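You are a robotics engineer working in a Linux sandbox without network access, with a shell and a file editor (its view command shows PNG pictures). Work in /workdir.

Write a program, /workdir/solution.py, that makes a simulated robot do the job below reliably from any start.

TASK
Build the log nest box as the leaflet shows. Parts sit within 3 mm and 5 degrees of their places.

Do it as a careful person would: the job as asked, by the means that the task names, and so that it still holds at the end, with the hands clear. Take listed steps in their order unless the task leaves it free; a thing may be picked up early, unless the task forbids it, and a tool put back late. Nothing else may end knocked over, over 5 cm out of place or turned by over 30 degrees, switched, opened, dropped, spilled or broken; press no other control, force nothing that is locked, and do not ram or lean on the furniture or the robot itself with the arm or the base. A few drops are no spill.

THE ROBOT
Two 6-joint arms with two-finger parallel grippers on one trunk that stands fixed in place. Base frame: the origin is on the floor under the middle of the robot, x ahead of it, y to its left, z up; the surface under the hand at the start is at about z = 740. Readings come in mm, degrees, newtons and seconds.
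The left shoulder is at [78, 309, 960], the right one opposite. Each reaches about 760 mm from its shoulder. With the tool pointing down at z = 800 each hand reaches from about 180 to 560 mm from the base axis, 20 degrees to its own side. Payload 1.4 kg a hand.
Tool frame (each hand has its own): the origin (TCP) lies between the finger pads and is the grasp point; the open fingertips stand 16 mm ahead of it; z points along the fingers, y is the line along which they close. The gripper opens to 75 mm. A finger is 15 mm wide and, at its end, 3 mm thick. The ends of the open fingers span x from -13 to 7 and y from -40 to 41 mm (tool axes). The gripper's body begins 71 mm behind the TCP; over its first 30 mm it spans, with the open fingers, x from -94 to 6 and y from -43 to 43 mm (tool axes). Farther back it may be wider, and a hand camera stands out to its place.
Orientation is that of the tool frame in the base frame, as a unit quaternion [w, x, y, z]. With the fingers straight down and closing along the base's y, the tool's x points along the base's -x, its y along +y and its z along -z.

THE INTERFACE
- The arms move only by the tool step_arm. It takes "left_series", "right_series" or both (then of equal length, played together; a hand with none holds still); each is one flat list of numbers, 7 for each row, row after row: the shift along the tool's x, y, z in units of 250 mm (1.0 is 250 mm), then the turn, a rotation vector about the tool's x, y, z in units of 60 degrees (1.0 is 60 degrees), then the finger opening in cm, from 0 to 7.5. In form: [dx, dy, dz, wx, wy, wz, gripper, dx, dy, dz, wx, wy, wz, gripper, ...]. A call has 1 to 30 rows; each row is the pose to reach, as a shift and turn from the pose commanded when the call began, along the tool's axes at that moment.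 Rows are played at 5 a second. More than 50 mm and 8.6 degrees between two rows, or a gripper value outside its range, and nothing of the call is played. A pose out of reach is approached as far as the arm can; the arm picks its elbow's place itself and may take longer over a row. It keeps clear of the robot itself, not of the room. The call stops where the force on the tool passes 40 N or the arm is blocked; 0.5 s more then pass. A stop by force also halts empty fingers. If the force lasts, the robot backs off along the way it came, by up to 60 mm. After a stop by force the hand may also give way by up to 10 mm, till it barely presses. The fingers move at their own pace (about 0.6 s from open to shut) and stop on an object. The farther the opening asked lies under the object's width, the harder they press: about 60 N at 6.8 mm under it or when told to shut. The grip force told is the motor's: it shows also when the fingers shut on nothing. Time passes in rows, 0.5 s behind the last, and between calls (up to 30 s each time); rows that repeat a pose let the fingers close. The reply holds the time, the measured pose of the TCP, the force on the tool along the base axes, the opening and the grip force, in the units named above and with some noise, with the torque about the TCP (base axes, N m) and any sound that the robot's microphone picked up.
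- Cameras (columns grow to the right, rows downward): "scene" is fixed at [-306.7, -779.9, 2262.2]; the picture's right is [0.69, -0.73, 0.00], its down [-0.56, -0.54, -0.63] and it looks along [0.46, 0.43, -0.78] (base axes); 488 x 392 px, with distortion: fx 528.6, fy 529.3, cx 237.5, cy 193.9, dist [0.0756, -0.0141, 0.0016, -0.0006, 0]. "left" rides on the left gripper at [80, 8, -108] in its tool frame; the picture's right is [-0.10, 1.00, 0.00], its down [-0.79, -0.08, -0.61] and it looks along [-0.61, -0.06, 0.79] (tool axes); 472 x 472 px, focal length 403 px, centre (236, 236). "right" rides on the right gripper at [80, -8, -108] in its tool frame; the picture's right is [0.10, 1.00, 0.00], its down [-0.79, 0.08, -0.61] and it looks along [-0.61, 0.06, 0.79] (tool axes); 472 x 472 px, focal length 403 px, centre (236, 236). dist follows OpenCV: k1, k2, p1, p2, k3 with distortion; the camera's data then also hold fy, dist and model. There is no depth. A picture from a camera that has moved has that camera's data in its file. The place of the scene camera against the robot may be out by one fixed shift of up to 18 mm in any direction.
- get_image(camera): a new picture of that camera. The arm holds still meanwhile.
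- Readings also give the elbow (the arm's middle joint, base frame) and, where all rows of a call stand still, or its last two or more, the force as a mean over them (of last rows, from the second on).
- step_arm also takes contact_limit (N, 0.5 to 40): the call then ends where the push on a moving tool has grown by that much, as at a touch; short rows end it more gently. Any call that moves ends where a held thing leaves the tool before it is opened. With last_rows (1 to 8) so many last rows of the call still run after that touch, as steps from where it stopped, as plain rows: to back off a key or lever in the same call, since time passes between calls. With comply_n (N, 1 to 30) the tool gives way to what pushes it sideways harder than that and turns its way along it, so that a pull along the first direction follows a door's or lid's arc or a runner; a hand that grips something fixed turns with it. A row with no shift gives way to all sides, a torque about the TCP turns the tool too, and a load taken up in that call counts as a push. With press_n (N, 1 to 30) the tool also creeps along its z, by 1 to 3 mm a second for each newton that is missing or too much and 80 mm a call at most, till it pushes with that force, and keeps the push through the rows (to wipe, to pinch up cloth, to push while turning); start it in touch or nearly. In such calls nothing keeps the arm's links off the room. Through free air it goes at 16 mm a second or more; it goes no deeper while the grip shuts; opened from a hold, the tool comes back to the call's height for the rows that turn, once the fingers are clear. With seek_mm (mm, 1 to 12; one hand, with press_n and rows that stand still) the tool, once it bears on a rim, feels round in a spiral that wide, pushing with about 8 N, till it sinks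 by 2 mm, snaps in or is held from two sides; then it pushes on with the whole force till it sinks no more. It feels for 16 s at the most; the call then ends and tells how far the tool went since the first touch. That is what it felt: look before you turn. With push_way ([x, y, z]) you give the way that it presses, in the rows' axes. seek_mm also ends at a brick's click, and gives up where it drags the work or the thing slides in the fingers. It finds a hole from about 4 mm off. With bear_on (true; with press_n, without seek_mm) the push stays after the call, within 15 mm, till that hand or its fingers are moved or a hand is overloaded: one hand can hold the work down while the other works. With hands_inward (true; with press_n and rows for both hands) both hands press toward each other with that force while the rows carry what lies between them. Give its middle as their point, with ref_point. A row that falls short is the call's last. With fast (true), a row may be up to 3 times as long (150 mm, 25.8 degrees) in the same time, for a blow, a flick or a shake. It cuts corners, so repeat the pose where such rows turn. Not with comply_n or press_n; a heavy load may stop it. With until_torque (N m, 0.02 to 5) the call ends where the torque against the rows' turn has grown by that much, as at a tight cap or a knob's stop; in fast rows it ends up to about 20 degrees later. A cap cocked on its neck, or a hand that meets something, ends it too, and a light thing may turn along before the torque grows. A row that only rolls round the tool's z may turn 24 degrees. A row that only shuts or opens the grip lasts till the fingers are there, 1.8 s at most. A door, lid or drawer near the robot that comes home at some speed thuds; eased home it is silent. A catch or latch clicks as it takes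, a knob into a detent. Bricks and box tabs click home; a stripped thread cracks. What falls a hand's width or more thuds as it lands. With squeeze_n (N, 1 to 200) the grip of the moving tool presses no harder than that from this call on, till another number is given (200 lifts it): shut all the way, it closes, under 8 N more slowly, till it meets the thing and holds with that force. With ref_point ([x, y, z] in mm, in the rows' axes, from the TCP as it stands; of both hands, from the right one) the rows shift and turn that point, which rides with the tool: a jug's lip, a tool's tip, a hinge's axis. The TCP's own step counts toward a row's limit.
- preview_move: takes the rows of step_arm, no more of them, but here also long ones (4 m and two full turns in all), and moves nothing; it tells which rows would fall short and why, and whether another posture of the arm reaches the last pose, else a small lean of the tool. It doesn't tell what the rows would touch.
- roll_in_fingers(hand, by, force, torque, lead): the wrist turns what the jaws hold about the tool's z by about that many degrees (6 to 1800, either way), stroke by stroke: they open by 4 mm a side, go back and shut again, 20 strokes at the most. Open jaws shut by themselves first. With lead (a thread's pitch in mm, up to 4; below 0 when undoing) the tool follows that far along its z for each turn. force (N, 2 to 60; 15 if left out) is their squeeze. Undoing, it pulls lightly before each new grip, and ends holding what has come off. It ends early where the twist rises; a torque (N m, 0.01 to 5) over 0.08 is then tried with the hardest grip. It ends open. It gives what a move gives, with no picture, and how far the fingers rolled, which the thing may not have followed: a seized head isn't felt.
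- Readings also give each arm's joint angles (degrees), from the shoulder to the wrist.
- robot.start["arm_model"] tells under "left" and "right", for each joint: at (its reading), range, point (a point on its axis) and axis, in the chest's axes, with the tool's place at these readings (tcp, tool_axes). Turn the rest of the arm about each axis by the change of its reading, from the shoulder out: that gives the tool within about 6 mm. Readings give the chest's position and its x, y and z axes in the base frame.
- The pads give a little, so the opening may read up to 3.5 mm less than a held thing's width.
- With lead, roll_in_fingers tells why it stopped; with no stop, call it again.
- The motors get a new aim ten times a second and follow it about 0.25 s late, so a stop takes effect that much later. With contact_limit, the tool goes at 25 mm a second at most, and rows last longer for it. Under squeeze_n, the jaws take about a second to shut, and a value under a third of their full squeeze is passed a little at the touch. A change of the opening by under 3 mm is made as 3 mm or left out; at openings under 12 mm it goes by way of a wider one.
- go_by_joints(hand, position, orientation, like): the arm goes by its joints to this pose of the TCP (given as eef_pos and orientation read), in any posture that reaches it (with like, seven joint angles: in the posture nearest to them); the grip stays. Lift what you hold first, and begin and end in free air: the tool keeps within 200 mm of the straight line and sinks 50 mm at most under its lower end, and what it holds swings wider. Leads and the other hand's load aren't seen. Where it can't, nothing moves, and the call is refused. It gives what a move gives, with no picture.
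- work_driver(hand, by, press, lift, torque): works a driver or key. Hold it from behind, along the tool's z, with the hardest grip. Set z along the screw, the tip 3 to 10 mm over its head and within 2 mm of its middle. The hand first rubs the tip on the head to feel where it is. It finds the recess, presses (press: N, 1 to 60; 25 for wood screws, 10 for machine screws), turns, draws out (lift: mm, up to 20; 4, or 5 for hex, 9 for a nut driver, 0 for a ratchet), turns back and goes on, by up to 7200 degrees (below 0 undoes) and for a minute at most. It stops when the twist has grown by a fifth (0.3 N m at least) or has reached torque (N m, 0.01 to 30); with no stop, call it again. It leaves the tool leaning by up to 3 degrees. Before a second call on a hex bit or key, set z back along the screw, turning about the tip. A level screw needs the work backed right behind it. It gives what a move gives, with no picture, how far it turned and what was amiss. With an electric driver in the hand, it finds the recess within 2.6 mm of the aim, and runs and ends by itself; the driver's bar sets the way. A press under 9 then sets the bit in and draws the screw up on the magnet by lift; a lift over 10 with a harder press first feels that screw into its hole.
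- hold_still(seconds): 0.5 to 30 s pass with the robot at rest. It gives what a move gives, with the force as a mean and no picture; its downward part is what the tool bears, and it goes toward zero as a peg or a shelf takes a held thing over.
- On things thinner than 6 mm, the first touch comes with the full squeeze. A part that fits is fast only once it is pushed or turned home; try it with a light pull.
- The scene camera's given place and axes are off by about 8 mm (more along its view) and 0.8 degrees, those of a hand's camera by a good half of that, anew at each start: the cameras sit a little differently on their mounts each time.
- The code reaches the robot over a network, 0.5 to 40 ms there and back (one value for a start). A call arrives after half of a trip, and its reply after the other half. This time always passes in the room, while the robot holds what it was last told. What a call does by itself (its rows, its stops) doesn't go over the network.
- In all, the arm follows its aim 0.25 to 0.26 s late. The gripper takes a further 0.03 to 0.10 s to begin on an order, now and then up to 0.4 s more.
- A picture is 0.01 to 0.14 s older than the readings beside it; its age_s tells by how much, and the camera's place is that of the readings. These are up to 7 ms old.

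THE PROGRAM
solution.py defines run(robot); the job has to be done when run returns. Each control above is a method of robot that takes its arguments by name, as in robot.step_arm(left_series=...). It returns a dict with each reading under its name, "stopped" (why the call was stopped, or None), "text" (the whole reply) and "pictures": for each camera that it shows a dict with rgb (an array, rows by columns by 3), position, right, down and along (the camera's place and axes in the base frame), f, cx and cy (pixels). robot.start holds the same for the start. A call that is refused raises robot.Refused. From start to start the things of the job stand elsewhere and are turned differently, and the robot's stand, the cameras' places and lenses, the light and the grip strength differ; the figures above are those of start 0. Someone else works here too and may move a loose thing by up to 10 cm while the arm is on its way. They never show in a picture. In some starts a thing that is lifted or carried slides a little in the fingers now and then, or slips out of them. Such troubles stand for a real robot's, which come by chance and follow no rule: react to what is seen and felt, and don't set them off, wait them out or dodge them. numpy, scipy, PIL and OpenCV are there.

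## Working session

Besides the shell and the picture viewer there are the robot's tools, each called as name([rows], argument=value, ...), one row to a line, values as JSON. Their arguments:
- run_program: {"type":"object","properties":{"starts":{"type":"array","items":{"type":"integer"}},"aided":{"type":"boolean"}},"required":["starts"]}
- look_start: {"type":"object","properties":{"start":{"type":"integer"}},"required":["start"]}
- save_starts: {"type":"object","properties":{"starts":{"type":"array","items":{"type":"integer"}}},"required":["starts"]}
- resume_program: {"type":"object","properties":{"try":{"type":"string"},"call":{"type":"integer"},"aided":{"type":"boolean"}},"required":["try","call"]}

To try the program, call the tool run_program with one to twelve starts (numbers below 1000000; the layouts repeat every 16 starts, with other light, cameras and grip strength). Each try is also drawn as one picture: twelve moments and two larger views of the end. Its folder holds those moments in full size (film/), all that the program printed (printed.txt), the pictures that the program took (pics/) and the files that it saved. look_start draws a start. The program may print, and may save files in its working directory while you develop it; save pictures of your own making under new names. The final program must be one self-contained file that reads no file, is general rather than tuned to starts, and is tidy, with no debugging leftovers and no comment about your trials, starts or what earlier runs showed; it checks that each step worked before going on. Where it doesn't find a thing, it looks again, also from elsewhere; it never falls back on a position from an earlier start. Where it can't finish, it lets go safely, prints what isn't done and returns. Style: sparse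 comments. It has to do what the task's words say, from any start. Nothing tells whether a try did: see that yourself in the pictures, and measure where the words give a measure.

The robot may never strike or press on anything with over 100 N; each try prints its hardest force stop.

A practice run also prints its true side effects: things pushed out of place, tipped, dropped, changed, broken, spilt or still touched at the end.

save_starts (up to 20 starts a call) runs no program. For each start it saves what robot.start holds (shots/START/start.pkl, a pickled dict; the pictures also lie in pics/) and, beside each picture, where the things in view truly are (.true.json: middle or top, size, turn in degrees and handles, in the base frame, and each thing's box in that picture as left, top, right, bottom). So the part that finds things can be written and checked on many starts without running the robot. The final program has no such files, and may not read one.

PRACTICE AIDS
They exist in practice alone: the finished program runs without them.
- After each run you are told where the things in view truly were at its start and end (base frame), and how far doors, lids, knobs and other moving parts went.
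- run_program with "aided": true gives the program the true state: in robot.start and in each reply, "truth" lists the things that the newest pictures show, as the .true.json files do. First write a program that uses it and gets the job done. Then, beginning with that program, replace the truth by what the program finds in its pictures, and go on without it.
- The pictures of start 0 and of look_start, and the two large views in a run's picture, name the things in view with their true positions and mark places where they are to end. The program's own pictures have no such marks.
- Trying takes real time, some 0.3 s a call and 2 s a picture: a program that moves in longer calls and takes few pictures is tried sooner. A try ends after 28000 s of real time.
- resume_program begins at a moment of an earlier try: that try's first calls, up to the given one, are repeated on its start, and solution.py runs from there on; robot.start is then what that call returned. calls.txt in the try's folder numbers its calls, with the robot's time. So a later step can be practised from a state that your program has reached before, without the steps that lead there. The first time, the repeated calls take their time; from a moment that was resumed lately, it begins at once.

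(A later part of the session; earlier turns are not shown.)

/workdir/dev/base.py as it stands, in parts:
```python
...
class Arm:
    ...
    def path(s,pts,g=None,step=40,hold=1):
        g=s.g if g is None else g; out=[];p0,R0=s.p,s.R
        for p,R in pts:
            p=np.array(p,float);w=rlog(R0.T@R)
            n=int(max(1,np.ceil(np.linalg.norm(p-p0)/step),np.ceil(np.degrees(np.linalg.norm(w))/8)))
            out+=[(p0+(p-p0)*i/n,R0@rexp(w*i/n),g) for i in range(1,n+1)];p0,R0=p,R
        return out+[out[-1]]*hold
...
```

View /workdir/start0/pics/000_scene.png

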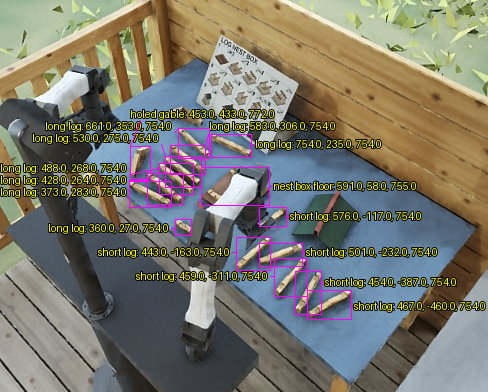

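run_program(starts=[0,1,3,4], aided=true)

```text
start 0: the program ran to its end; ended at 484 s after 358 calls; force stops 1, the hardest at 40 N; side effects: none; picture: runs/009_start0/film.png
truly, at the start (base frame, mm): nest box floor middle [591.0, 58.0, 755.0], turned 94.0 degrees; long log middle [373.0, 283.0, 754.0], turned -78.0 degrees; long log middle [428.0, 264.0, 754.0], turned -90.0 degrees; short log middle [576.0, -117.0, 754.0], turned -5.0 degrees; short log middle [443.0, -163.0, 754.0], turned -1.0 degrees; long log middle [488.0, 268.0, 754.0], turned -92.0 degrees; long log middle [530.0, 275.0, 754.0], turned -91.0 degrees; short log middle [501.0, -232.0, 754.0], turned -24.0 degrees; short log middle [467.0, -460.0, 754.0], turned 163.0 degrees; long log middle [583.0, 306.0, 754.0], turned -91.0 degrees; long log middle [754.0, 235.0, 754.0], turned 102.0 degrees; short log middle [459.0, -311.0, 754.0], turned 4.0 degrees; short log middle [454.0, -387.0, 754.0], turned 13.0 degrees; long log middle [661.0, 353.0, 754.0], turned -96.0 degrees; long log middle [360.0, 27.0, 754.0], turned -85.0 degrees; holed gable middle [453.0, 433.0, 772.0], turned 28.0 degrees
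truly, at the end (base frame, mm): nest box floor middle [591.0, 59.0, 755.0], turned 94.0 degrees; long log middle [373.0, 283.0, 754.0], turned -78.0 degrees; long log middle [428.0, 264.0, 754.0], turned -90.0 degrees; short log middle [576.0, -117.0, 754.0], turned -5.0 degrees; short log middle [387.0, -149.0, 754.0], turned 60.0 degrees; long log middle [594.0, 6.0, 770.0], turned -176.0 degrees; long log middle [587.0, 110.0, 770.0], turned 4.0 degrees; short log middle [501.0, -232.0, 754.0], turned -24.0 degrees; short log middle [467.0, -460.0, 754.0], turned 163.0 degrees; long log middle [583.0, 306.0, 754.0], turned -91.0 degrees; long log middle [754.0, 235.0, 754.0], turned 102.0 degrees; short log middle [459.0, -311.0, 754.0], turned 4.0 degrees; short log middle [454.0, -387.0, 754.0], turned 13.0 degrees; long log middle [661.0, 353.0, 754.0], turned -96.0 degrees; long log middle [402.0, 38.0, 749.0], turned -92.0 degrees; holed gable middle [453.0, 433.0, 772.0], turned 28.0 degrees
ast):
  File "solution.py", line 1796, in run
    else: _run(REC)
          ~~~~^^^^^
  File "solution.py", line 1750, in run
    Builder(robot).build()
    ~~~~~~~~~~~~~~~~~~~~^^
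  File "solution.py", line 1734, in build
    self.carry_on()
    ~~~~~~~~~~~~~^^
  File "solution.py", line 1743, in carry_on
    self.fill(seat)
    ~~~~~~~~~^^^^^^
  File "solution.py", line 1724, in fill
    raise GiveUp(f"the {seat.name} could not be seated")
<run_path>.GiveUp: the short log 1 could not be seated

start 1: the program ran to its end; ended at 431 s after 332 calls; force stops 0; side effects: none; picture: runs/009_start1/film.png
truly, at the start (base frame, mm): nest box floor middle [555.0, -40.0, 755.0], turned -88.0 degrees; long log middle [314.0, 244.0, 754.0], turned -109.0 degrees; long log middle [385.0, 201.0, 754.0], turned -96.0 degrees; short log middle [361.0, -130.0, 754.0], turned 3.0 degrees; short log middle [473.0, -192.0, 754.0], turned -20.0 degrees; long log middle [438.0, 220.0, 754.0], turned -91.0 degrees; long log middle [490.0, 205.0, 754.0], turned -87.0 degrees; short log middle [411.0, -269.0, 754.0], turned -1.0 degrees; short log middle [446.0, -348.0, 754.0], turned -9.0 degrees; long log middle [539.0, 204.0, 754.0], turned -88.0 degrees; long log middle [596.0, 252.0, 754.0], turned -96.0 degrees; short log middle [324.0, -424.0, 754.0], turned -103.0 degrees; short log middle [575.0, -513.0, 754.0], turned 168.0 degrees; long log middle [653.0, 187.0, 754.0], turned 93.0 degrees; long log middle [305.0, 47.0, 754.0], turned -96.0 degrees; holed gable middle [351.0, 443.0, 772.0], turned -127.0 degrees
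truly, at the end (base frame, mm): nest box floor middle [556.0, -40.0, 755.0], turned -87.0 degrees; long log middle [314.0, 244.0, 754.0], turned -109.0 degrees; long log middle [559.0, -93.0, 770.0], turned -177.0 degrees; short log middle [390.0, -116.0, 749.0], turned 23.0 degrees; short log middle [473.0, -192.0, 754.0], turned -20.0 degrees; long log middle [438.0, 220.0, 754.0], turned -91.0 degrees; long log middle [490.0, 205.0, 754.0], turned -87.0 degrees; short log middle [411.0, -269.0, 754.0], turned -1.0 degrees; short log middle [446.0, -348.0, 754.0], turned -9.0 degrees; long log middle [553.0, 11.0, 770.0], turned 3.0 degrees; long log middle [596.0, 252.0, 754.0], turned -96.0 degrees; short log middle [402.0, -418.0, 754.0], turned 164.0 degrees; short log middle [575.0, -513.0, 754.0], turned 168.0 degrees; long log middle [653.0, 187.0, 754.0], turned 93.0 degrees; long log middle [382.0, 576.0, 754.0], turned 43.0 degrees; holed gable middle [351.0, 443.0, 772.0], turned -127.0 degrees
ast):
  File "solution.py", line 1796, in run
    else: _run(REC)
          ~~~~^^^^^
  File "solution.py", line 1750, in run
    Builder(robot).build()
    ~~~~~~~~~~~~~~~~~~~~^^
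  File "solution.py", line 1734, in build
    self.carry_on()
    ~~~~~~~~~~~~~^^
  File "solution.py", line 1743, in carry_on
    self.fill(seat)
    ~~~~~~~~~^^^^^^
  File "solution.py", line 1724, in fill
    raise GiveUp(f"the {seat.name} could not be seated")
<run_path>.GiveUp: the short log 1 could not be seated

start 3: the program ran to its end; ended at 1328 s after 981 calls; force stops 0; side effects: none; picture: runs/009_start3/film.png
truly, at the start (base frame, mm): nest box floor middle [455.0, 78.0, 755.0], turned -90.0 degrees; long log middle [281.0, 296.0, 754.0], turned -76.0 degrees; long log middle [586.0, 275.0, 754.0], turned 89.0 degrees; short log middle [358.0, -67.0, 754.0], turned -16.0 degrees; short log middle [325.0, -304.0, 754.0], turned 5.0 degrees; long log middle [313.0, 609.0, 754.0], turned 69.0 degrees; long log middle [411.0, 332.0, 754.0], turned -111.0 degrees; short log middle [348.0, -157.0, 754.0], turned 8.0 degrees; short log middle [362.0, -218.0, 754.0], turned -2.0 degrees; long log middle [486.0, 279.0, 754.0], turned 95.0 degrees; long log middle [547.0, 307.0, 754.0], turned -93.0 degrees; short log middle [338.0, -260.0, 754.0], turned 1.0 degrees; short log middle [453.0, -407.0, 754.0], turned 24.0 degrees; long log middle [632.0, 264.0, 754.0], turned -85.0 degrees; long log middle [314.0, 65.0, 754.0], turned 91.0 degrees; holed gable middle [453.0, 539.0, 772.0], turned 115.0 degrees
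truly, at the end (base frame, mm): nest box floor middle [453.0, 78.0, 755.0], turned -89.0 degrees; long log middle [450.0, 129.0, 826.0], turned 0.0 degrees; long log middle [454.0, 26.0, 770.0], turned -179.0 degrees; short log middle [384.0, -67.0, 749.0], turned 6.0 degrees; short log middle [508.0, 79.0, 847.0], turned 86.0 degrees; long log middle [452.0, 26.0, 826.0], turned 1.0 degrees; long log middle [453.0, 26.0, 798.0], turned -179.0 degrees; short log middle [514.0, 79.0, 784.0], turned -89.0 degrees; short log middle [390.0, 77.0, 784.0], turned 91.0 degrees; long log middle [452.0, 130.0, 770.0], turned -179.0 degrees; long log middle [451.0, 130.0, 798.0], turned 1.0 degrees; short log middle [389.0, 76.0, 812.0], turned 91.0 degrees; short log middle [513.0, 78.0, 812.0], turned 91.0 degrees; long log middle [632.0, 264.0, 754.0], turned -85.0 degrees; long log middle [322.0, 98.0, 749.0], turned 90.0 degrees; holed gable middle [453.0, 539.0, 772.0], turned 115.0 degrees
ast):
  File "solution.py", line 1796, in run
    else: _run(REC)
          ~~~~^^^^^
  File "solution.py", line 1750, in run
    Builder(robot).build()
    ~~~~~~~~~~~~~~~~~~~~^^
  File "solution.py", line 1734, in build
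    self.carry_on()
    ~~~~~~~~~~~~~^^
  File "solution.py", line 1743, in carry_on
    self.fill(seat)
    ~~~~~~~~~^^^^^^
  File "solution.py", line 1724, in fill
    raise GiveUp(f"the {seat.name} could not be seated")
<run_path>.GiveUp: the short log 6 could not be seated

start 4: the program ran to its end; ended at 453 s after 350 calls; force stops 0; side effects: none; picture: runs/009_start4/film.png
truly, at the start (base frame, mm): nest box floor middle [575.0, 44.0, 755.0], turned -93.0 degrees; long log middle [350.0, 242.0, 754.0], turned -87.0 degrees; long log middle [396.0, 267.0, 754.0], turned -93.0 degrees; short log middle [584.0, -78.0, 754.0], turned 176.0 degrees; short log middle [445.0, -151.0, 754.0], turned -6.0 degrees; long log middle [450.0, 241.0, 754.0], turned -91.0 degrees; long log middle [568.0, 241.0, 754.0], turned -84.0 degrees; short log middle [431.0, -196.0, 754.0], turned 0.0 degrees; short log middle [530.0, -439.0, 754.0], turned 4.0 degrees; long log middle [709.0, 71.0, 754.0], turned 90.0 degrees; long log middle [619.0, 262.0, 754.0], turned -92.0 degrees; short log middle [462.0, -245.0, 754.0], turned 2.0 degrees; short log middle [410.0, -337.0, 754.0], turned 35.0 degrees; long log middle [716.0, 275.0, 754.0], turned -50.0 degrees; long log middle [374.0, -27.0, 754.0], turned 76.0 degrees; holed gable middle [478.0, 498.0, 772.0], turned -35.0 degrees
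truly, at the end (base frame, mm): nest box floor middle [575.0, 44.0, 755.0], turned -93.0 degrees; long log middle [350.0, 242.0, 754.0], turned -87.0 degrees; long log middle [396.0, 267.0, 754.0], turned -93.0 degrees; short log middle [584.0, -78.0, 754.0], turned 176.0 degrees; short log middle [445.0, -151.0, 754.0], turned -6.0 degrees; long log middle [572.0, -8.0, 770.0], turned -3.0 degrees; long log middle [582.0, 96.0, 777.0], turned -3.0 degrees; short log middle [431.0, -196.0, 754.0], turned 0.0 degrees; short log middle [530.0, -439.0, 754.0], turned 4.0 degrees; long log middle [709.0, 71.0, 754.0], turned 90.0 degrees; long log middle [619.0, 262.0, 754.0], turned -92.0 degrees; short log middle [462.0, -245.0, 754.0], turned 2.0 degrees; short log middle [420.0, -497.0, 754.0], turned -30.0 degrees; long log middle [716.0, 275.0, 754.0], turned -50.0 degrees; long log middle [388.0, 30.0, 749.0], turned 80.0 degrees; holed gable middle [478.0, 498.0, 772.0], turned -35.0 degrees
ast):
  File "solution.py", line 1796, in run
    else: _run(REC)
          ~~~~^^^^^
  File "solution.py", line 1750, in run
    Builder(robot).build()
    ~~~~~~~~~~~~~~~~~~~~^^
  File "solution.py", line 1734, in build
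    self.carry_on()
    ~~~~~~~~~~~~~^^
  File "solution.py", line 1743, in carry_on
    self.fill(seat)
    ~~~~~~~~~^^^^^^
  File "solution.py", line 1724, in fill
    raise GiveUp(f"the {seat.name} could not be seated")
<run_path>.GiveUp: the short log 1 could not be seated
```

```bash
cd /workdir && cut -c1-210 runs/009_start0/notes.txt | head -120
```

```text
19 checkpoint t=49 cpu=5 clock=20
19 search ['long', 'short', 'gable'] 4 leads 1 hits 141 cells
21 search ['long', 'gable'] 3 leads 1 hits 139 cells
23 search ['long', 'gable'] 2 leads 1 hits 146 cells
26 search ['long', 'gable'] 3 leads 1 hits 227 cells
28 search ['gable'] 2 leads 0 hits 232 cells
30 search ['gable'] 2 leads 0 hits 200 cells
33 search ['gable'] 2 leads 1 hits 167 cells
36 site [430.  20.] 3.5285714285714285 now 63.44675324675325 [597.7  64.6 755. ]
36 relocate long [364.9  30.4 754. ] ('left', 0, array([425., 505.]), 2.0)
38 approach long miss [ 20.6  27.4 -11.3  -0.6  -0.1  -5.3] seen 157 q 0.92 0.90
40 approach long miss [22.3 28.  -7.9 -0.9  0.2 -5.2] seen 153 q 0.99 0.90
42 approach long miss [21.2 28.2 -8.9 -1.3 -0.1 -5. ] seen 157 q 0.91 0.91
43 at grasp [20.2 28.9 -7.  -1.7 -0.1 -4.8]
44 at grasp [19.  28.8 -9.4 -1.7 -0.4 -4.7]
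45 pinch width 0.0 tilt 0 pitch 15
48 relocate ridge [440.2  51.  748.5] ('left', 0, array([435., 515.]), 2.0)
50 approach ridge miss [-35.1 -15.3   8.4  -1.1   0.5  -4.9] seen 227 q 0.75 0.88
52 approach ridge miss [-35.3 -14.9   6.   -0.9   0.1  -4.7] seen 227 q 0.78 0.89
54 approach ridge miss [-34.8 -15.5   4.6  -0.6   0.1  -4.7] seen 229 q 0.80 0.88
55 STOP stopped in row 7 (left hand): the force on the tool passed its limit at 40 N (the readings are from after the stop); the commanded pose is now the measured one 0.0] | chest position: [-0.1, 0.1, 960.1] 
55 STOPPED stopped in row 7 (left hand): the force on the tool passed its limit at 40 N (the readings are from after the stop); the commanded pose is now the measured one
57 relocate long [369.7  30.8 754. ] ('left', 0, array([425., 495.]), 2.0)
59 relocate ridge [440.8  50.3 748.5] ('left', 0, array([435., 505.]), 1.9)
61 approach ridge miss [ 5.1  0.7 -2.9  0.9 -0.1  0.6] seen 192 q 0.84 0.77
63 approach ridge miss [ 6.5  0.2 -3.   1.2 -0.   0.5] seen 193 q 0.85 0.78
65 approach ridge miss [ 5.5  1.  -3.6  0.9  0.1  0.9] seen 194 q 0.89 0.79
66 at grasp [ 2.9  1.  -1.3  0.4 -0.1  0.7]
67 at grasp [ 3.3  0.8 -1.4  0.5 -0.   0.5]
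68 pinch width 13.3 tilt 0 pitch 15
70 in hand [ 3.8 -0.3 -2.4  0.2 -1.8  0. ] seen 193 q 0.79 w 13.3
76 set down ridge True [432.  504.9 748.5] q 0.78
76 relocate long [382.2  38.9 754. ] ('right', 0, array([ 435., -525.]), 2.3)
79 approach long miss [ 16.  -24.7  -8.8   0.7  -0.9   3.6] seen 165 q 0.42 0.61
81 approach long miss [ 15.3 -24.4  -9.1   0.9  -0.7   3.7] seen 159 q 0.43 0.61
83 approach long miss [ 14.2 -23.8  -9.3   1.   -0.7   3.4] seen 162 q 0.43 0.60
84 at grasp [ 14.5 -24.5  -7.8   1.2  -0.4   3.4]
85 at grasp [ 14.7 -22.8  -7.2   0.8  -0.2   3.4]
86 pinch width 0.0 tilt 0 pitch 15
89 relocate long [382.1  38.7 754. ] ('right', 0, array([ 425., -505.]), 2.4)
91 approach long miss [ 14.4 -22.1  -8.4   0.9  -0.4   3.2] seen 252 q 0.27 0.43
93 approach long miss [ 11.7 -22.5 -10.4   1.4  -0.8   3.1] seen 213 q 0.20 0.18
95 relocate long [412.   45.2 754. ] ('right', 0, array([ 445., -535.]), 2.3)
97 approach long miss [ 12.3 -14.6 -16.8   1.4  -0.6   3.1] seen 181 q 0.41 0.68
99 approach long miss [  9.1 -18.9 -11.3   1.6  -1.    2.2] seen 181 q 0.45 0.65
101 approach long miss [  7.6 -18.1 -11.1   1.9  -1.    2. ] seen 185 q 0.45 0.63
102 at grasp [ 10.3 -19.3   8.7   1.5  -0.7   0.9]
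103 at grasp [ 10.5 -19.3   9.    1.6  -0.9   1.1]
104 pinch width 0.0 tilt 0 pitch 15
107 relocate long [409.4  43.8 754.1] ('right', 0, array([ 445., -535.]), 2.3)
109 approach long miss [  7.9 -16.5  -7.9   1.4  -0.7   1.7] seen 172 q 0.33 0.48
111 relocate long [426.3  45.8 754.1] ('right', 0, array([ 445., -525.]), 2.3)
113 site [430.  20.] 2.8285714285714283 now 62.746753246753244 [600.8  65.2 754.9]
113 relocate long [429.3  24.4 754. ] ('right', 0, array([ 425., -505.]), 2.4)
115 approach long miss [  3.9 -13.2  -9.    1.9  -0.9   1.2] seen 195 q 0.49 0.76
117 approach long miss [  3.4 -10.9  -7.    1.3  -0.5   0.9] seen 223 q 0.41 0.74
119 approach long miss [ 3.2 -8.5 -4.2  1.  -0.6  1. ] seen 238 q 0.39 0.73
120 at grasp [ 0.8 -1.8 -2.5 -0.2 -0.8  0.7]
121 at grasp [ 1.3 -3.5 -3.2  0.  -0.5  0.7]
122 pinch width 26.9 tilt 0 pitch 15
125 relocate long [420.6  23.8 754. ] ('right', 0, array([ 435., -535.]), 2.3)
127 approach long miss [ 3.2 -4.7 -2.1  0.6 -0.3  0.5] seen 238 q 0.38 0.74
129 approach long miss [ 3.2 -3.6 -2.6  0.3 -0.2  0.5] seen 239 q 0.38 0.74
131 approach long miss [ 0.5 -4.4 -2.9  0.5 -0.3  0.3] seen 237 q 0.38 0.73
132 at grasp [ 1.6  2.8  1.4 -0.5  0.4  0.3]
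133 at grasp [-1.1  1.5 -0.6 -0.1  0.2 -0.3]
134 pinch width 26.9 tilt 0 pitch 15
137 relocate long [416.4  18.9 754. ] ('right', 0, array([ 435., -525.]), 2.3)
139 approach long miss [-0.1 -1.2 -1.   0.3 -0.1  0.2] seen 238 q 0.35 0.69
140 at grasp [ 1.4  4.6  2.3 -0.6  0.6  0.1]
141 at grasp [-1.9 -0.2 -2.   0.1 -0.  -0.2]
142 pinch width 26.9 tilt 0 pitch 15
145 relocate long [412.   19.8 754. ] ('right', 0, array([ 445., -535.]), 2.3)
147 approach long miss [-0.2  0.4  0.1  0.1 -0.1  0.2] seen 237 q 0.38 0.70
148 at grasp [-0.1  1.1 -0.4  0.   0.1 -0.5]
149 pinch width 26.5 tilt 0 pitch 15
152 relocate long [409.9  24.1 754. ] ('right', 0, array([ 425., -505.]), 2.3)
154 approach long miss [-0.6 -0.1 -0.2  0.  -0.  -0.2] seen 239 q 0.37 0.73
155 at grasp [ 1.3  1.9  1.3 -0.3  0.4 -0.1]
156 pinch width 26.5 tilt 0 pitch 15
159 relocate long [408.6  21.9 754. ] ('right', 0, array([ 445., -525.]), 2.3)
161 approach long miss [ 1.2  0.5 -0.3 -0.  -0.   0.2] seen 233 q 0.38 0.70
162 at grasp [ 1.   2.4  1.  -0.1  0.5  0.1]
163 pinch width 26.5 tilt 0 pitch 15
166 relocate long [407.9  25.7 754. ] ('right', 0, array([ 445., -535.]), 2.3)
168 approach long miss [-1.3  0.1  0.4 -0.1 -0.2 -0.2] seen 240 q 0.36 0.71
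169 at grasp [ 0.4  0.3 -0.2 -0.1  0.4  0. ]
170 pinch width 26.9 tilt 0 pitch 15
173 checkpoint t=540 cpu=24 clock=235
173 --- long log 1 plans 5 ('left', array([536. , 282.4, 754. ]), 0.5)
176 approach long miss [-3.   0.4 -1.4 -0.8 -0.1  1. ] seen 227 q 0.78 0.91
177 at grasp [-3.4 -0.8  2.1  0.1 -0.1  0.4]
178 at grasp [-3.2  1.3 -0.2 -0.3  0.1  0.4]
179 pinch width 17.0 tilt 0 pitch 21
181 in hand [ 0.6  0.   0.2 -0.1 -0.1 -0.5] seen 245 q 0.74 w 17.0
183 hover [-2.4  0.1 37.  -2.4  0.3 36.9] roll -0.2 q 0.93/0.73 244
185 above [-2.1  1.  22.2 -2.1  0.7 21.7] roll 0.2 q 0.95/0.74 245
187 above [ 1.6 -1.5 15.8  1.6 -1.5 17.1] roll -0.3 q 0.94/0.72 245
189 above [ 1.3 -1.3 16.4  1.3 -0.9 17.3] roll -0.2 q 0.92/0.72 245
191 down [-0.8  0.1  8.4 -0.8  0.2  7.7] roll 0.1 q 0.89/0.73 245
193 down [-0.9  0.4  8.3 -0.9  0.2  7.8] roll 0.5 q 0.88/0.75 244
195 down [-0.8  0.5  7.5 -0.8  0.3  7.6] roll 0.5 q 0.87/0.72 244
197 down [-0.9  1.   7.7 -0.9  0.4  7.6] roll 0.5 q 0.89/0.74 242
200 above [-1.5 -0.6 20.5 -1.5 -0.8 20.2] roll 0.2 q 0.93/0.75 240
202 down [ 0.4 -1.5  6.9  0.4 -1.2  7.1] roll 0.0 q 0.89/0.75 240
204 down [ 1.3  0.1  0.8  1.3 -0.4  0.7] roll -0.1 q 0.92/0.76 240
207 released [ 0.9 -0.2  0.6  0.9 -0.8  0.4] roll 0.3 q 0.92/0.91 209
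207 checkpoint t=721 cpu=26 clock=284
207 --- long log 2 plans 3 ('left', array([493.6, 275.2, 754.1]), 2.4)
209 approach long miss [-0.8  0.7  1.8 -0.3 -0.1  0.1] seen 197 q 0.86 0.93
210 at grasp [-0.7 -0.6 -0.  -0.  -0.3  0.2]
211 pinch width 17.0 tilt 0 pitch 27
213 in hand [ 0.6 -0.3 -1.  -0.1 -0.  -0.5] seen 163 q 0.87 w 17.0
215 hover [-2.5  0.8 34.  -2.5  1.2 32.4] roll 0.6 q 0.97/0.83 163
217 above [ 0.8 -1.  22.1  0.8 -0.9 22.7] roll -0.0 q 0.95/0.81 163
219 down [-0.8 -0.4  1.3 -0.8 -0.4  1.3] roll -0.1 q 0.91/0.75 163
222 released [-0.3 -0.3  0.8 -0.3 -0.1  0.5] roll 0.0 q 0.95/0.90 220
222 checkpoint t=800 cpu=27 clock=307
222 --- short log 1 plans 0 []
222 relocate short [ 450.1 -159.4  754. ] ('right', 0, array([ 395., -185.]), 1.8)
```

View /workdir/runs/009_start3/film.png

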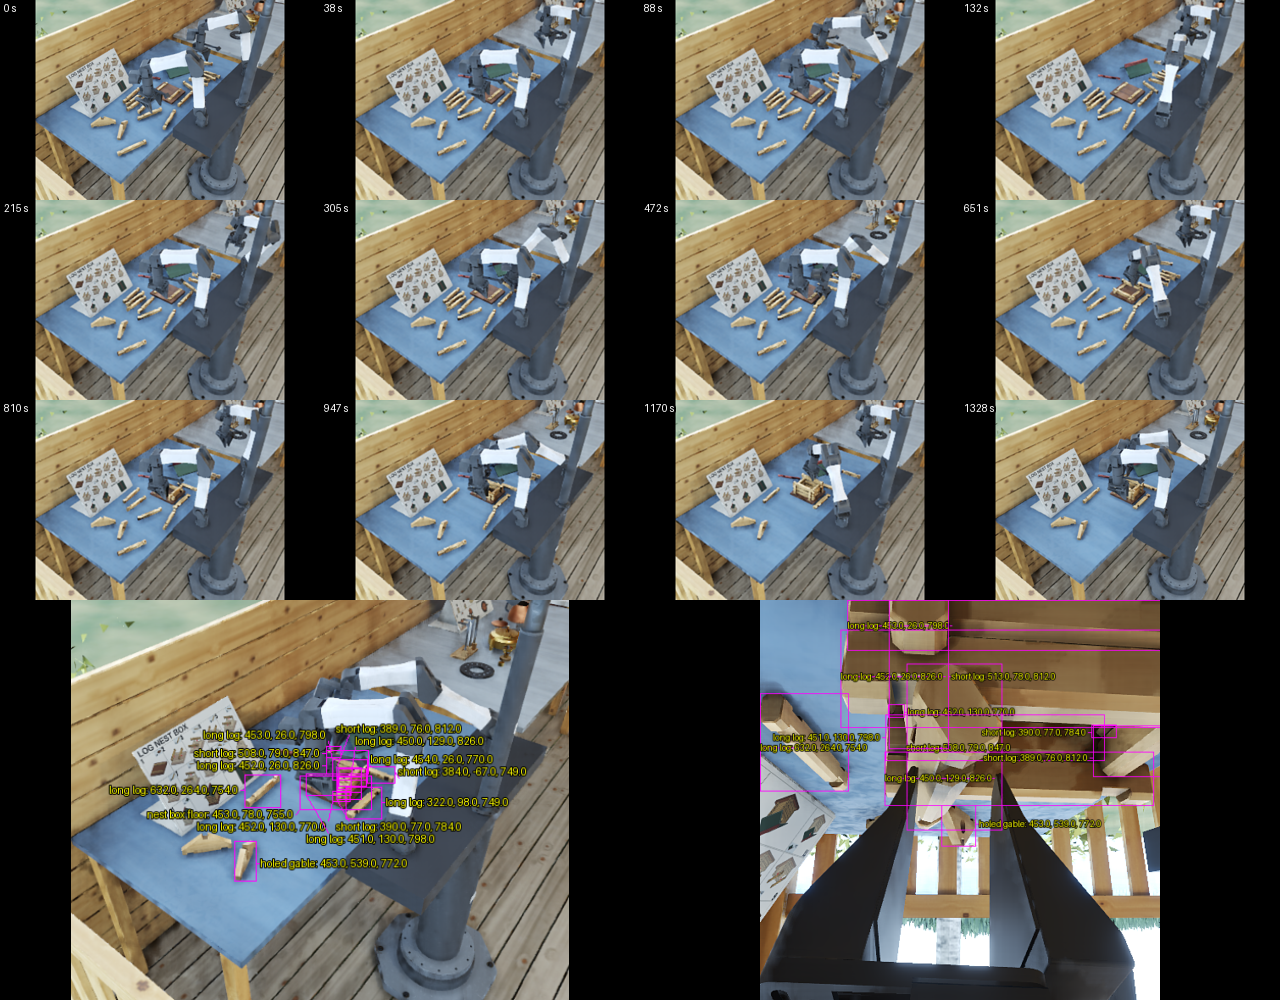

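```bash
cd /workdir && cat > dev/lg.py <<'E'
import pickle,sys,numpy as np
np.set_printoptions(precision=1,suppress=True,linewidth=200)
def stream(f):
    with open(f,'rb') as h:
        while True:
            try: yield pickle.load(h)
            except Exception: return
if __name__=='__main__':
    d=sys.argv[1];lo,hi=int(sys.argv[2]),int(sys.argv[3]);n0=int(sys.argv[4]) if len(sys.argv)>4 else 0
    for i,(name,kw,r) in enumerate(stream(d+'/log.pkl'),n0+1):
        if lo<=i<=hi and name!='get_image':
            h=kw.get('hand') or ('left' if 'left_series' in kw else 'right')
            t=r['text'].split('clock')[0].replace('\n',' | ')
            print(i,name,h,len(kw.get(h+'_series',[]))//7,np.delete(r[h+'_joint angles'],2),'F',np.array(r[h+'_ft_force']),'w',r[h+'_gripper_width'],t[:330])
E
python3 dev/lg.py runs/009_start0 1 46
```

```text
1 go_by_joints left 0 [-22.2  -2.3 102.2  79.7  90.3  -0.4] F [-0.3  0.  -1. ] w 75.1 
2 go_by_joints right 0 [-21.9  -2.2 102.3  79.2  90.1   0.4] F [ 3.7 -0.9  2. ] w 75.1 
3 step_arm left 6 [15.1 11.  88.  80.7 90.  -0.1] F [-2.   0.9 -1.2] w 75.1 
5 step_arm left 5 [41.9 27.5 67.2 84.7 89.8 -0.2] F [-2.1  2.2 -2.2] w 0.0 
7 step_arm left 5 [20.  33.9 57.8 87.5 90.   0. ] F [-5.1  1.8 -2.7] w 0.0 
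9 step_arm left 5 [-5.5 14.6 87.  78.5 90.3 -0.4] F [-0.8 -0.1 -0.9] w 0.0 
11 step_arm left 3 [-17.6  -3.9 104.6  78.6  90.1  -0.7] F [3.  0.3 1.8] w 0.0 
12 step_arm right 6 [15.  10.7 88.4 80.7 89.9 -0.3] F [-1.4 -1.2 -1.8] w 75.1 
14 step_arm right 5 [41.8 27.4 67.7 84.4 89.7 -0.2] F [-0.3  0.2 -0.9] w 0.0 
16 step_arm right 5 [18.5 34.  57.8 87.6 89.9  0.3] F [-2.1 -0.8 -1.3] w 0.0 
18 step_arm right 5 [-7.2 15.2 85.7 79.3 90.  -0.1] F [ 3.9 -0.2  1.4] w 0.0 
20 step_arm right 8 [-11.2  16.3  92.   57.2  88.7  49.8] F [1.1 0.3 1.6] w 0.0 
22 step_arm right 10 [ 40.3 -10.6 115.6  59.5  88.7  27.4] F [0.9 1.4 0.5] w 0.0 
24 step_arm right 6 [-19.4  -4.5 105.   78.9  89.4  -0.5] F [-2.5  0.3 -1.9] w 0.0 
25 step_arm left 7 [-2.  23.7 82.2 52.7 88.3 37.7] F [-4.3  0.  -1. ] w 74.8 
27 step_arm left 4 [-13.4  26.1  79.   52.8  88.4  27.2] F [-1.6 -0.7 -1.2] w 0.0 
29 step_arm left 8 [-43.1   7.4 103.1  57.6  88.4  53.1] F [1.6 1.8 1. ] w 75.1 
31 step_arm left 10 [-18.5  -3.6 104.3  79.1  89.3  -0.7] F [-0.1  0.6 -0.4] w 75.1 
32 step_arm right 6 [-31.7 -17.1 124.2  56.8  92.  -49.9] F [ 1.5 -0.6  1.4] w 0.0 
34 step_arm right 5 [-19.7  -4.5 105.   79.1  90.3  -1.3] F [-2.5  0.8 -1.9] w 0.0 
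35 step_arm left 8 [-11.1  39.8  46.6  72.9  89.2  13.4] F [-4.1 -0.8 -1.8] w 0.0 
37 step_arm left 22 [ 44.6  30.7 105.   34.   78.5 -44.2] F [ 1.4 -1.6  0.1] w 36.0 
39 step_arm left 9 [ 44.4  30.1 104.8  34.8  78.1 -44.2] F [-0.2 -0.1 -0.4] w 36.0 
41 step_arm left 9 [ 44.4  30.5 104.4  35.3  78.1 -44.3] F [-0.6  0.5 -0.7] w 36.0 
43 step_arm left 7 [ 45.5  38.2 104.6  27.3  78.1 -42.9] F [-2.7  2.2  1.2] w 36.0 
44 step_arm left 6 [ 45.5  38.6 104.6  27.1  78.3 -42.8] F [ 0.1 -1.1 -0.8] w 36.0 
45 step_arm left 1 [ 45.5  38.6 104.6  27.1  78.3 -42.8] F [-0.3  0.2  0. ] w 0.0 
46 step_arm left 1 [ 45.5  38.6 104.6  27.1  78.3 -42.8] F [-1.3  0.8  0.2] w 36.0 
```

```bash
cd /workdir && cat > /tmp/a.py <<'E'
import sys;sys.path.insert(0,'dev')
from lg import *
L=list(stream('runs/009_start0/log.pkl'))
for i in (5,7,9):
    n,kw,r=L[i-1];print(np.array(kw['left_series']).reshape(-1,7)*[250,250,250,60,60,60,1]);print(r['text'])
E
python3 /tmp/a.py; sed -n 1,12p runs/009_start0/calls.txt | cut -c1-300
```

```text
[[ -16.2  -35.1    0.5    0.    -0.     6.8    0. ]
 [ -27.3  -73.8    2.4    0.    -0.    13.5    0. ]
 [ -32.7 -115.4    5.5    0.    -0.    20.3    0. ]
 [ -31.9 -158.9   10.     0.    -0.    27.     0. ]
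 [ -31.9 -158.9   10.     0.    -0.    27.     0. ]]
clock: 6.5
left_eef_pos: [320.0, 66.1, 993.2]
left_orientation: [0.005, 0.359, 0.933, -0.004]
left_ft_force: [-2.1, 2.2, -2.2]
left_ft_torque: [-0.02, -0.02, 0.0]
left_gripper_width: 0.0
left_gripper_force: 45.5
left_joint angles: [41.9, 27.5, 0.0, 67.2, 84.7, 89.8, -0.2]
left_elbow: [165.9, 205.2, 1194.1]
right_eef_pos: [263.6, -382.1, 998.7]
right_orientation: [0.004, 0.193, 0.981, -0.002]
right_ft_force: [1.9, -0.1, 1.2]
right_ft_torque: [-0.02, 0.0, -0.01]
right_gripper_width: 75.1
right_gripper_force: 0.0
right_joint angles: [-21.9, -2.2, 0.0, 102.4, 79.3, 90.2, 0.3]
right_elbow: [68.8, -304.0, 1223.8]
left joints allow a turn about the tool's z of: [120.0, -120.0]
chest position: [-0.1, 0.1, 960.1]
chest axes: [[1.0, 0.0, 0.0], [0.0, 1.0, 0.0], [0.0, 0.0, 1.0]]
[[ -5.5  42.1  -0.5  -0.    0.   -6.7   0. ]
 [ -5.6  85.4  -0.7  -0.   -0.  -13.5   0. ]
 [  0.  129.1  -0.5  -0.   -0.  -20.3   0. ]
 [ 11.4 172.5   0.   -0.   -0.  -27.    0. ]
 [ 11.4 172.5   0.   -0.   -0.  -27.    0. ]]
clock: 8.2
left_eef_pos: [410.5, 172.0, 991.1]
left_orientation: [0.007, 0.175, 0.985, -0.001]
left_ft_force: [-5.1, 1.8, -2.7]
left_ft_torque: [0.02, -0.05, -0.02]
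left_gripper_width: 0.0
left_gripper_force: 45.5
left_joint angles: [20.0, 33.9, 0.0, 57.8, 87.5, 90.0, 0.0]
left_elbow: [217.0, 243.0, 1179.2]
left hand out of reach, approached as far as the arm can: row 4 (row 4: joint 4 at its end (1 is at the shoulder); short by 34.0 mm and 5.0 degrees)
right_eef_pos: [263.6, -381.9, 998.6]
right_orientation: [0.003, 0.193, 0.981, -0.002]
right_ft_force: [2.2, 0.4, 0.4]
right_ft_torque: [-0.04, -0.03, -0.03]
right_gripper_width: 75.1
right_gripper_force: 0.0
right_joint angles: [-21.9, -2.2, 0.0, 102.5, 79.3, 90.2, 0.3]
right_elbow: [68.8, -304.0, 1223.8]
left joints allow a turn about the tool's z of: [120.0, -120.0]
chest position: [-0.1, 0.1, 960.1]
chest axes: [[1.0, 0.0, 0.0], [0.0, 1.0, 0.0], [0.0, 0.0, 1.0]]
[[ 19.9  39.4  -3.1  -0.   -0.   -6.2   0. ]
 [ 45.2  74.2  -4.1  -0.    0.  -12.5   0. ]
 [ 75.  103.5  -3.1  -0.    0.  -18.8   0. ]
 [108.1 126.8   0.   -0.    0.  -25.    0. ]
 [108.1 126.8   0.   -0.    0.  -25.    0. ]]
clock: 10.5
left_eef_pos: [352.8, 329.1, 984.7]
left_orientation: [-0.001, -0.044, 0.999, 0.002]
left_ft_force: [-0.8, -0.1, -0.9]
left_ft_torque: [0.04, 0.01, 0.0]
left_gripper_width: 0.0
left_gripper_force: 45.8
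left_joint angles: [-5.5, 14.6, 0.0, 87.0, 78.5, 90.3, -0.4]
left_elbow: [146.0, 307.9, 1214.9]
right_eef_pos: [263.4, -382.0, 998.6]
right_orientation: [0.003, 0.193, 0.981, -0.002]
right_ft_force: [1.7, -0.5, 0.3]
right_ft_torque: [-0.02, 0.01, -0.04]
right_gripper_width: 75.1
right_gripper_force: 0.0
right_joint angles: [-21.9, -2.2, 0.0, 102.5, 79.3, 90.2, 0.3]
right_elbow: [68.8, -304.0, 1223.8]
left joints allow a turn about the tool's z of: [120.0, -120.0]
chest position: [-0.1, 0.1, 960.1]
chest axes: [[1.0, 0.0, 0.0], [0.0, 1.0, 0.0], [0.0, 0.0, 1.0]]
1 0.9 s go_by_joints
2 2.1 s go_by_joints
3 3.9 s step_arm
4 3.9 s get_image
5 6.5 s step_arm
6 6.5 s get_image
7 8.2 s step_arm
8 8.3 s get_image
9 10.5 s step_arm
10 10.6 s get_image
11 12.1 s step_arm
12 13.9 s step_arm
```

```bash
cd /workdir && cut -c1-150 runs/009_start3/notes.txt | awk '$1>150 && $1<560' | grep -v "at grasp" | head -190
```

```text
152 search ['gable'] 17 leads 3 hits 150 cells
154 search ['gable'] 16 leads 2 hits 150 cells
156 search ['gable'] 15 leads 2 hits 150 cells
158 search ['gable'] 15 leads 1 hits 150 cells
161 search ['gable'] 15 leads 2 hits 149 cells
163 search ['gable'] 15 leads 2 hits 149 cells
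165 search ['gable'] 14 leads 1 hits 149 cells
167 search ['gable'] 14 leads 1 hits 149 cells
169 search ['gable'] 14 leads 1 hits 140 cells
171 search ['gable'] 14 leads 2 hits 139 cells
173 search ['gable'] 13 leads 1 hits 139 cells
175 search ['gable'] 13 leads 1 hits 139 cells
177 search ['gable'] 13 leads 1 hits 139 cells
179 search ['gable'] 12 leads 2 hits 139 cells
181 search ['gable'] 10 leads 2 hits 139 cells
183 search ['gable'] 9 leads 1 hits 139 cells
186 search ['gable'] 10 leads 2 hits 137 cells
188 search ['gable'] 12 leads 3 hits 137 cells
190 search ['gable'] 12 leads 3 hits 137 cells
192 search ['gable'] 11 leads 2 hits 137 cells
194 search ['gable'] 10 leads 2 hits 134 cells
196 search ['gable'] 8 leads 1 hits 134 cells
198 search ['gable'] 8 leads 1 hits 134 cells
200 search ['gable'] 8 leads 1 hits 133 cells
202 search ['gable'] 8 leads 1 hits 133 cells
204 search ['gable'] 7 leads 1 hits 133 cells
207 search ['gable'] 6 leads 0 hits 133 cells
209 search ['gable'] 6 leads 0 hits 97 cells
211 search ['gable'] 6 leads 0 hits 84 cells
214 search ['gable'] 6 leads 1 hits 63 cells
216 search ['gable'] 0 leads 0.0 hits 1326 cells
218 search ['gable'] 0 leads 0.0 hits 1145 cells
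220 search ['gable'] 0 leads 0.0 hits 949 cells
223 relocate short [352.7 -61.9 753.9] ('right', 0, array([ 375., -505.]), 1.5)
225 approach short miss [-34.2 -14.8   5.6   1.   -0.2   4.8] seen 151 q 0.91 0.98
227 approach short miss [-30.6 -14.1   4.1   0.9  -0.2   5.2] seen 160 q 0.95 0.98
229 approach short miss [-28.7 -12.1   4.1   0.7  -0.4   4.8] seen 179 q 0.95 0.99
232 pinch width 0.0 tilt 0 pitch 15
235 search ['gable', 'roof'] 2 leads 2 hits 790 cells
237 search ['gable', 'roof'] 3 leads 3 hits 725 cells
239 search ['gable', 'roof'] 4 leads 0 hits 701 cells
241 search ['gable'] 4 leads 0 hits 574 cells
243 search ['gable'] 4 leads 0 hits 484 cells
246 search ['gable'] 5 leads 1 hits 374 cells
248 search ['gable'] 5 leads 1 hits 313 cells
250 search ['gable'] 7 leads 1 hits 310 cells
252 search ['gable'] 8 leads 2 hits 278 cells
254 search ['gable'] 9 leads 2 hits 278 cells
256 search ['gable'] 8 leads 1 hits 278 cells
258 relocate long [305.3  69.2 754. ] ('right', 0, array([ 355., -485.]), 2.0)
261 approach long miss [ 15.7 -23.6 -10.    2.1  -0.5   5.9] seen 161 q 0.42 0.72
263 approach long miss [ 15.6 -26.6  -7.6   1.6  -0.6   5.2] seen 170 q 0.62 0.81
265 approach long miss [ 14.3 -27.4  -7.7   1.4  -0.6   4.5] seen 161 q 0.75 0.87
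268 pinch width 0.0 tilt 0 pitch 15
271 search ['floor'] 7 leads 1 hits 389 cells
273 relocate short [370.6 -69.3 754. ] ('right', 0, array([ 355., -505.]), 1.5)
275 approach short miss [-15.2 -15.5   4.5   1.6  -0.2   4.2] seen 180 q 0.42 0.87
277 approach short miss [-16.  -16.6   3.3   0.7  -0.4   3.9] seen 179 q 0.42 0.86
279 approach short miss [-14.9 -16.8   3.7   0.8  -0.4   3.6] seen 181 q 0.44 0.87
282 pinch width 0.0 tilt 0 pitch 15
285 relocate long [308.7  86.5 754.2] ('right', 0, array([ 365., -495.]), 1.9)
287 approach long miss [ 13.5 -21.5  -5.6  -0.1  -0.2   2.8] seen 187 q 0.90 0.95
289 approach long miss [ 14.4 -20.6  -4.9   0.7  -0.1   3.1] seen 184 q 0.98 0.96
291 approach long miss [ 13.5 -18.5  -3.9   0.8  -0.1   2.8] seen 185 q 0.89 0.95
294 pinch width 0.0 tilt 0 pitch 15
297 relocate short [369.3 -83.1 753.9] ('right', 0, array([ 355., -505.]), 1.5)
299 approach short miss [ -7.7 -10.1   1.7   1.5   0.    3.1] seen 222 q 0.32 0.70
301 approach short miss [ -7.1 -12.2   1.8   0.7  -0.2   2.4] seen 215 q 0.40 0.71
303 approach short miss [ -6.9 -11.9   2.4   0.6  -0.2   2.1] seen 215 q 0.44 0.74
306 pinch width 0.0 tilt 0 pitch 15
309 relocate long [325.3  84.  754.1] ('right', 0, array([ 365., -495.]), 1.9)
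311 approach long miss [  6.5 -12.6  -4.5  -0.2   0.2   1.1] seen 224 q 0.31 0.79
313 approach long miss [ 10.5 -10.2  -3.    0.2  -0.1   1.3] seen 219 q 0.40 0.80
315 approach long miss [ 9.1 -9.7 -2.5  0.8 -0.2  1.7] seen 212 q 0.42 0.79
318 pinch width 0.0 tilt 0 pitch 15
321 relocate short [361.8 -72.9 754.2] ('right', 0, array([ 365., -505.]), 1.5)
323 approach short miss [-4.2 -7.5  3.9  0.6 -0.5  1.5] seen 236 q 0.36 0.73
325 approach short miss [-2.3 -6.8  1.4  0.5 -0.1  1.3] seen 238 q 0.34 0.71
327 approach short miss [-2.6 -6.1 -0.   0.3  0.   0.8] seen 239 q 0.35 0.71
330 pinch width 26.8 tilt 0 pitch 15
333 relocate long [326.5  81.7 754.2] ('right', 0, array([ 375., -495.]), 2.0)
335 approach long miss [ 0.9 -5.3 -0.5 -0.2 -0.1  0.2] seen 243 q 0.39 0.78
337 approach long miss [ 3.  -4.6 -1.3  0.2 -0.   0.7] seen 242 q 0.39 0.77
339 approach long miss [ 2.7 -1.1 -1.4 -0.2  0.2  0.5] seen 240 q 0.38 0.76
341 pinch width 26.8 tilt 0 pitch 15
344 site [340.  60.] 2.257142857142857 now 17.22272727272727 [450.2  79.3 755. ]
344 relocate long [325.2  76.7 754.2] ('right', 0, array([ 375., -495.]), 1.9)
346 approach long miss [ 1.7 -1.4 -1.5  0.3  0.1  0.5] seen 248 q 0.42 0.77
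348 pinch width 26.4 tilt 0 pitch 15
351 relocate long [324.6  77.5 754.2] ('right', 0, array([ 375., -495.]), 2.0)
353 approach long miss [ 0.9  0.1 -0.8 -0.1 -0.1  0. ] seen 248 q 0.42 0.77
355 pinch width 26.4 tilt 0 pitch 15
358 relocate long [322.6  79.4 754.2] ('right', 0, array([ 355., -505.]), 2.0)
360 approach long miss [ 1.6 -1.2  0.6  0.  -0.   0.2] seen 246 q 0.38 0.76
363 pinch width 26.4 tilt 0 pitch 15
366 relocate long [321.6  78.5 754.2] ('right', 0, array([ 375., -495.]), 2.0)
368 approach long miss [-0.2 -1.   0.3  0.2 -0.2  0.1] seen 247 q 0.36 0.77
371 pinch width 26.6 tilt 0 pitch 15
374 relocate long [318.7  78.3 754.2] ('right', 0, array([ 345., -495.]), 1.9)
376 approach long miss [-0.1  2.   0.3 -0.1  0.1 -0.2] seen 247 q 0.40 0.78
378 pinch width 26.6 tilt 0 pitch 15
381 relocate long [317.6  78.3 754.2] ('right', 0, array([ 355., -495.]), 1.9)
383 approach long miss [ 0.7  1.  -2.5  0.1 -0.1 -0.1] seen 250 q 0.42 0.77
386 pinch width 26.8 tilt 0 pitch 15
389 relocate long [314.5  78.3 754.2] ('right', 0, array([ 365., -495.]), 1.9)
391 approach long miss [ 0.2  1.6  0.7 -0.2  0.1 -0.3] seen 246 q 0.40 0.78
393 pinch width 26.6 tilt 0 pitch 15
396 checkpoint t=1345 cpu=70 clock=523
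396 --- long log 1 plans 7 ('left', array([478.3, 283. , 754. ]), 0.4)
399 approach long miss [22.7  3.3 -7.2 -1.1 -0.  -3.7] seen 230 q 0.82 0.86
401 approach long miss [21.2  4.1 -9.3 -0.8  0.1 -3.3] seen 237 q 0.83 0.88
403 approach long miss [18.7  4.7 -7.5 -0.8  0.  -2.9] seen 235 q 0.77 0.87
406 pinch width 17.2 tilt 0 pitch 15
408 in hand [ 1.6 -0.2  0.4 -0.3 -0.   0.4] seen 221 q 0.79 w 17.2
410 hover [16.9 21.4 35.2 16.7 16.  37.4] roll -0.6 q 0.91/0.85 221
412 above [12.7 22.  17.4 12.5 15.4 17.6] roll 0.1 q 0.93/0.81 221
414 above [10.5 16.6 17.2 10.4 11.5 17.8] roll -0.2 q 0.92/0.80 221
416 above [ 9.6 15.6 17.3  9.5 10.6 17.9] roll -0.2 q 0.92/0.81 221
418 above [ 8.9 14.5 15.8  8.8 10.5 17.1] roll -0.3 q 0.93/0.84 221
420 down [ 4.1 16.1 10.8  4.  11.9 10.2] roll 0.2 q 0.94/0.77 221
422 down [ 3.8 16.2  9.1  3.7 12.1  9.7] roll 0.8 q 0.94/0.83 219
424 down [ 3.7 16.5  8.8  3.7 12.1  9.5] roll 0.8 q 0.93/0.85 220
426 down [ 3.9 16.2  8.8  3.8 12.1  9.5] roll 0.6 q 0.92/0.83 216
429 above [ 6.9 12.2 14.4  6.9  8.1 15.4] roll -0.4 q 0.91/0.81 219
431 above [ 7.6 11.3 15.1  7.6  7.7 16.3] roll -0.4 q 0.92/0.79 219
433 above [ 6.  10.9 16.4  5.9  7.8 16.9] roll -0.1 q 0.89/0.83 219
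435 above [ 5.1  9.5 17.2  5.   6.7 17.5] roll -0.1 q 0.91/0.85 219
437 down [2.8 9.8 8.6 2.8 6.9 8.8] roll 0.3 q 0.91/0.82 219
439 down [ 2.9 10.   8.7  2.9  7.1  9.2] roll 0.6 q 0.93/0.86 216
441 down [ 3.2 10.2  8.5  3.2  7.3  9. ] roll 0.7 q 0.93/0.85 216
443 down [ 3.2 10.1  8.3  3.2  7.2  8.9] roll 0.5 q 0.93/0.87 216
446 above [ 3.3  8.4 17.8  3.3  6.  18.1] roll 0.1 q 0.90/0.88 217
448 above [ 3.1  7.2 19.7  3.   4.8 19.5] roll 0.0 q 0.90/0.85 217
450 above [ 1.6  5.4 19.5  1.6  4.2 19.1] roll 0.1 q 0.89/0.85 217
452 above [ 1.2  4.5 20.2  1.2  3.1 19.8] roll 0.1 q 0.94/0.87 217
454 down [1.3 1.5 9.3 1.3 0.7 9. ] roll -0.3 q 0.94/0.82 217
456 down [1.2 0.4 8.7 1.2 0.5 9.2] roll -0.3 q 0.95/0.83 216
458 down [ 1.3  0.5  8.6  1.3 -0.2  9.1] roll -0.3 q 0.95/0.82 215
460 down [ 1.3  0.7  8.3  1.3 -0.1  8.9] roll -0.4 q 0.94/0.81 215
463 above [ 1.7  0.5 17.2  1.7  0.3 18.2] roll -0.0 q 0.90/0.84 215
465 above [-0.6  1.2 18.3 -0.6  1.6 18.1] roll 0.0 q 0.91/0.83 215
467 above [-0.3  0.5 18.2 -0.3  0.1 18.3] roll -0.2 q 0.90/0.83 215
469 down [0.1 0.4 9.  0.1 0.1 8.9] roll -0.1 q 0.95/0.82 215
471 down [-0.   0.7  8.6 -0.   0.5  9. ] roll -0.1 q 0.94/0.83 215
473 down [-0.1 -0.2  8.4 -0.1 -0.1  8.9] roll -0.0 q 0.95/0.85 213
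475 down [-0.1  0.4  8.6 -0.1  0.2  9. ] roll -0.2 q 0.93/0.83 215
479 released [ 0.5 -0.1  0.5  0.5 -0.2  0.5] roll 0.5 q 0.87/0.94 202
479 checkpoint t=1803 cpu=75 clock=632
479 --- long log 2 plans 6 ('left', array([579.4, 280.5, 754. ]), 0.6)
481 approach long miss [-0.9  3.2  1.4  0.5  0.2 -0.1] seen 237 q 0.89 0.93
484 pinch width 17.2 tilt 0 pitch 15
486 in hand [ 0.2 -0.1  0.3 -0.1 -0.2  0.1] seen 251 q 0.80 w 17.2
488 hover [ 1.9 -0.1 40.8  1.9  1.  40.9] roll -0.1 q 0.90/0.85 251
490 above [ 2.3  0.8 18.8  2.3  0.7 19.4] roll -0.3 q 0.89/0.82 251
492 above [ 2.4 -0.2 16.6  2.4 -0.5 17.2] roll -0.4 q 0.88/0.82 251
494 above [-0.2 -0.  18.6 -0.2 -0.2 18.6] roll -0.2 q 0.89/0.78 251
496 down [-1.2  0.8  9.5 -1.2  0.9  9.2] roll -0.0 q 0.91/0.79 251
498 down [-1.2  1.1  8.7 -1.2  1.   8.9] roll 0.4 q 0.91/0.82 251
500 down [-1.3  0.7  8.2 -1.3  0.8  8.8] roll 0.6 q 0.93/0.78 252
502 down [-1.2  0.8  7.9 -1.2  0.9  8.7] roll 0.5 q 0.92/0.79 257
505 above [ 0.7  1.4 16.7  0.7  0.9 16.5] roll 0.1 q 0.92/0.81 259
507 down [-0.5  1.5  9.4 -0.5  1.1  8.9] roll 0.2 q 0.93/0.77 259
509 down [-0.4  1.8  9.1 -0.4  1.2  9. ] roll 0.4 q 0.90/0.78 260
511 down [-0.4  0.9  7.9 -0.4  1.   8.8] roll 0.4 q 0.92/0.82 262
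513 down [-0.4  1.   8.  -0.4  1.1  8.8] roll 0.8 q 0.90/0.78 266
516 above [ 0.2 -0.1 16.6  0.2 -0.5 17.1] roll -0.1 q 0.93/0.79 266
518 down [-1.   0.9  9.1 -1.   0.6  8.9] roll 0.2 q 0.92/0.85 266
520 down [-1.   0.9  8.5 -1.   0.7  8.8] roll 0.4 q 0.92/0.80 265
522 down [-0.8  0.8  8.  -0.8  0.7  8.8] roll 0.4 q 0.91/0.81 264
524 down [-0.9  0.5  8.1 -0.9  0.5  8.7] roll 0.3 q 0.90/0.79 264
527 above [ 0.1  0.6 18.1  0.1  1.1 17.9] roll 0.1 q 0.94/0.81 263
529 down [-0.2  1.6  8.5 -0.2  1.2  8.8] roll 0.0 q 0.91/0.78 263
531 down [-0.2  1.7  8.5 -0.2  1.3  8.8] roll 0.2 q 0.91/0.78 263
533 down [-0.1  1.2  7.9 -0.1  1.2  8.7] roll 0.3 q 0.92/0.76 263
535 down [-0.2  1.1  8.  -0.2  1.   8.7] roll 0.4 q 0.90/0.80 260
539 released [-0.1 -0.4  0.  -0.1  0.1  0.4] roll 0.7 q 0.83/0.90 198
539 checkpoint t=2141 cpu=87 clock=716
539 search ['long', 'short'] 10 leads 3 hits 317 cells
541 search ['long'] 8 leads 2 hits 226 cells
543 --- short log 1 plans 3 ('left', array([ 344.5, -157.5,  754.1]), 0.8)
545 approach short miss [-0.9  0.4  5.4 -0.5  0.6  0.2] seen 227 q 0.89 0.92
547 approach short miss [-2.8 -2.8 -0.1  0.2  0.1 -0.1] seen 235 q 0.86 0.93
550 pinch width 17.2 tilt 0 pitch 15
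552 in hand [ 1.5 -0.1 -1.1 -0.3 -0.1 -0.5] seen 253 q 0.80 w 17.2
554 hover [-3.5  1.4 35.  -3.5  2.2 34.6] roll 0.2 q 0.91/0.73 248
556 above [-1.7 -1.2 19.1 -1.7 -0.9 18.9] roll -0.3 q 0.84/0.69 248
558 above [-1.2 -1.4 19.8 -1.2 -1.6 19.7] roll -0.3 q 0.83/0.70 249
```

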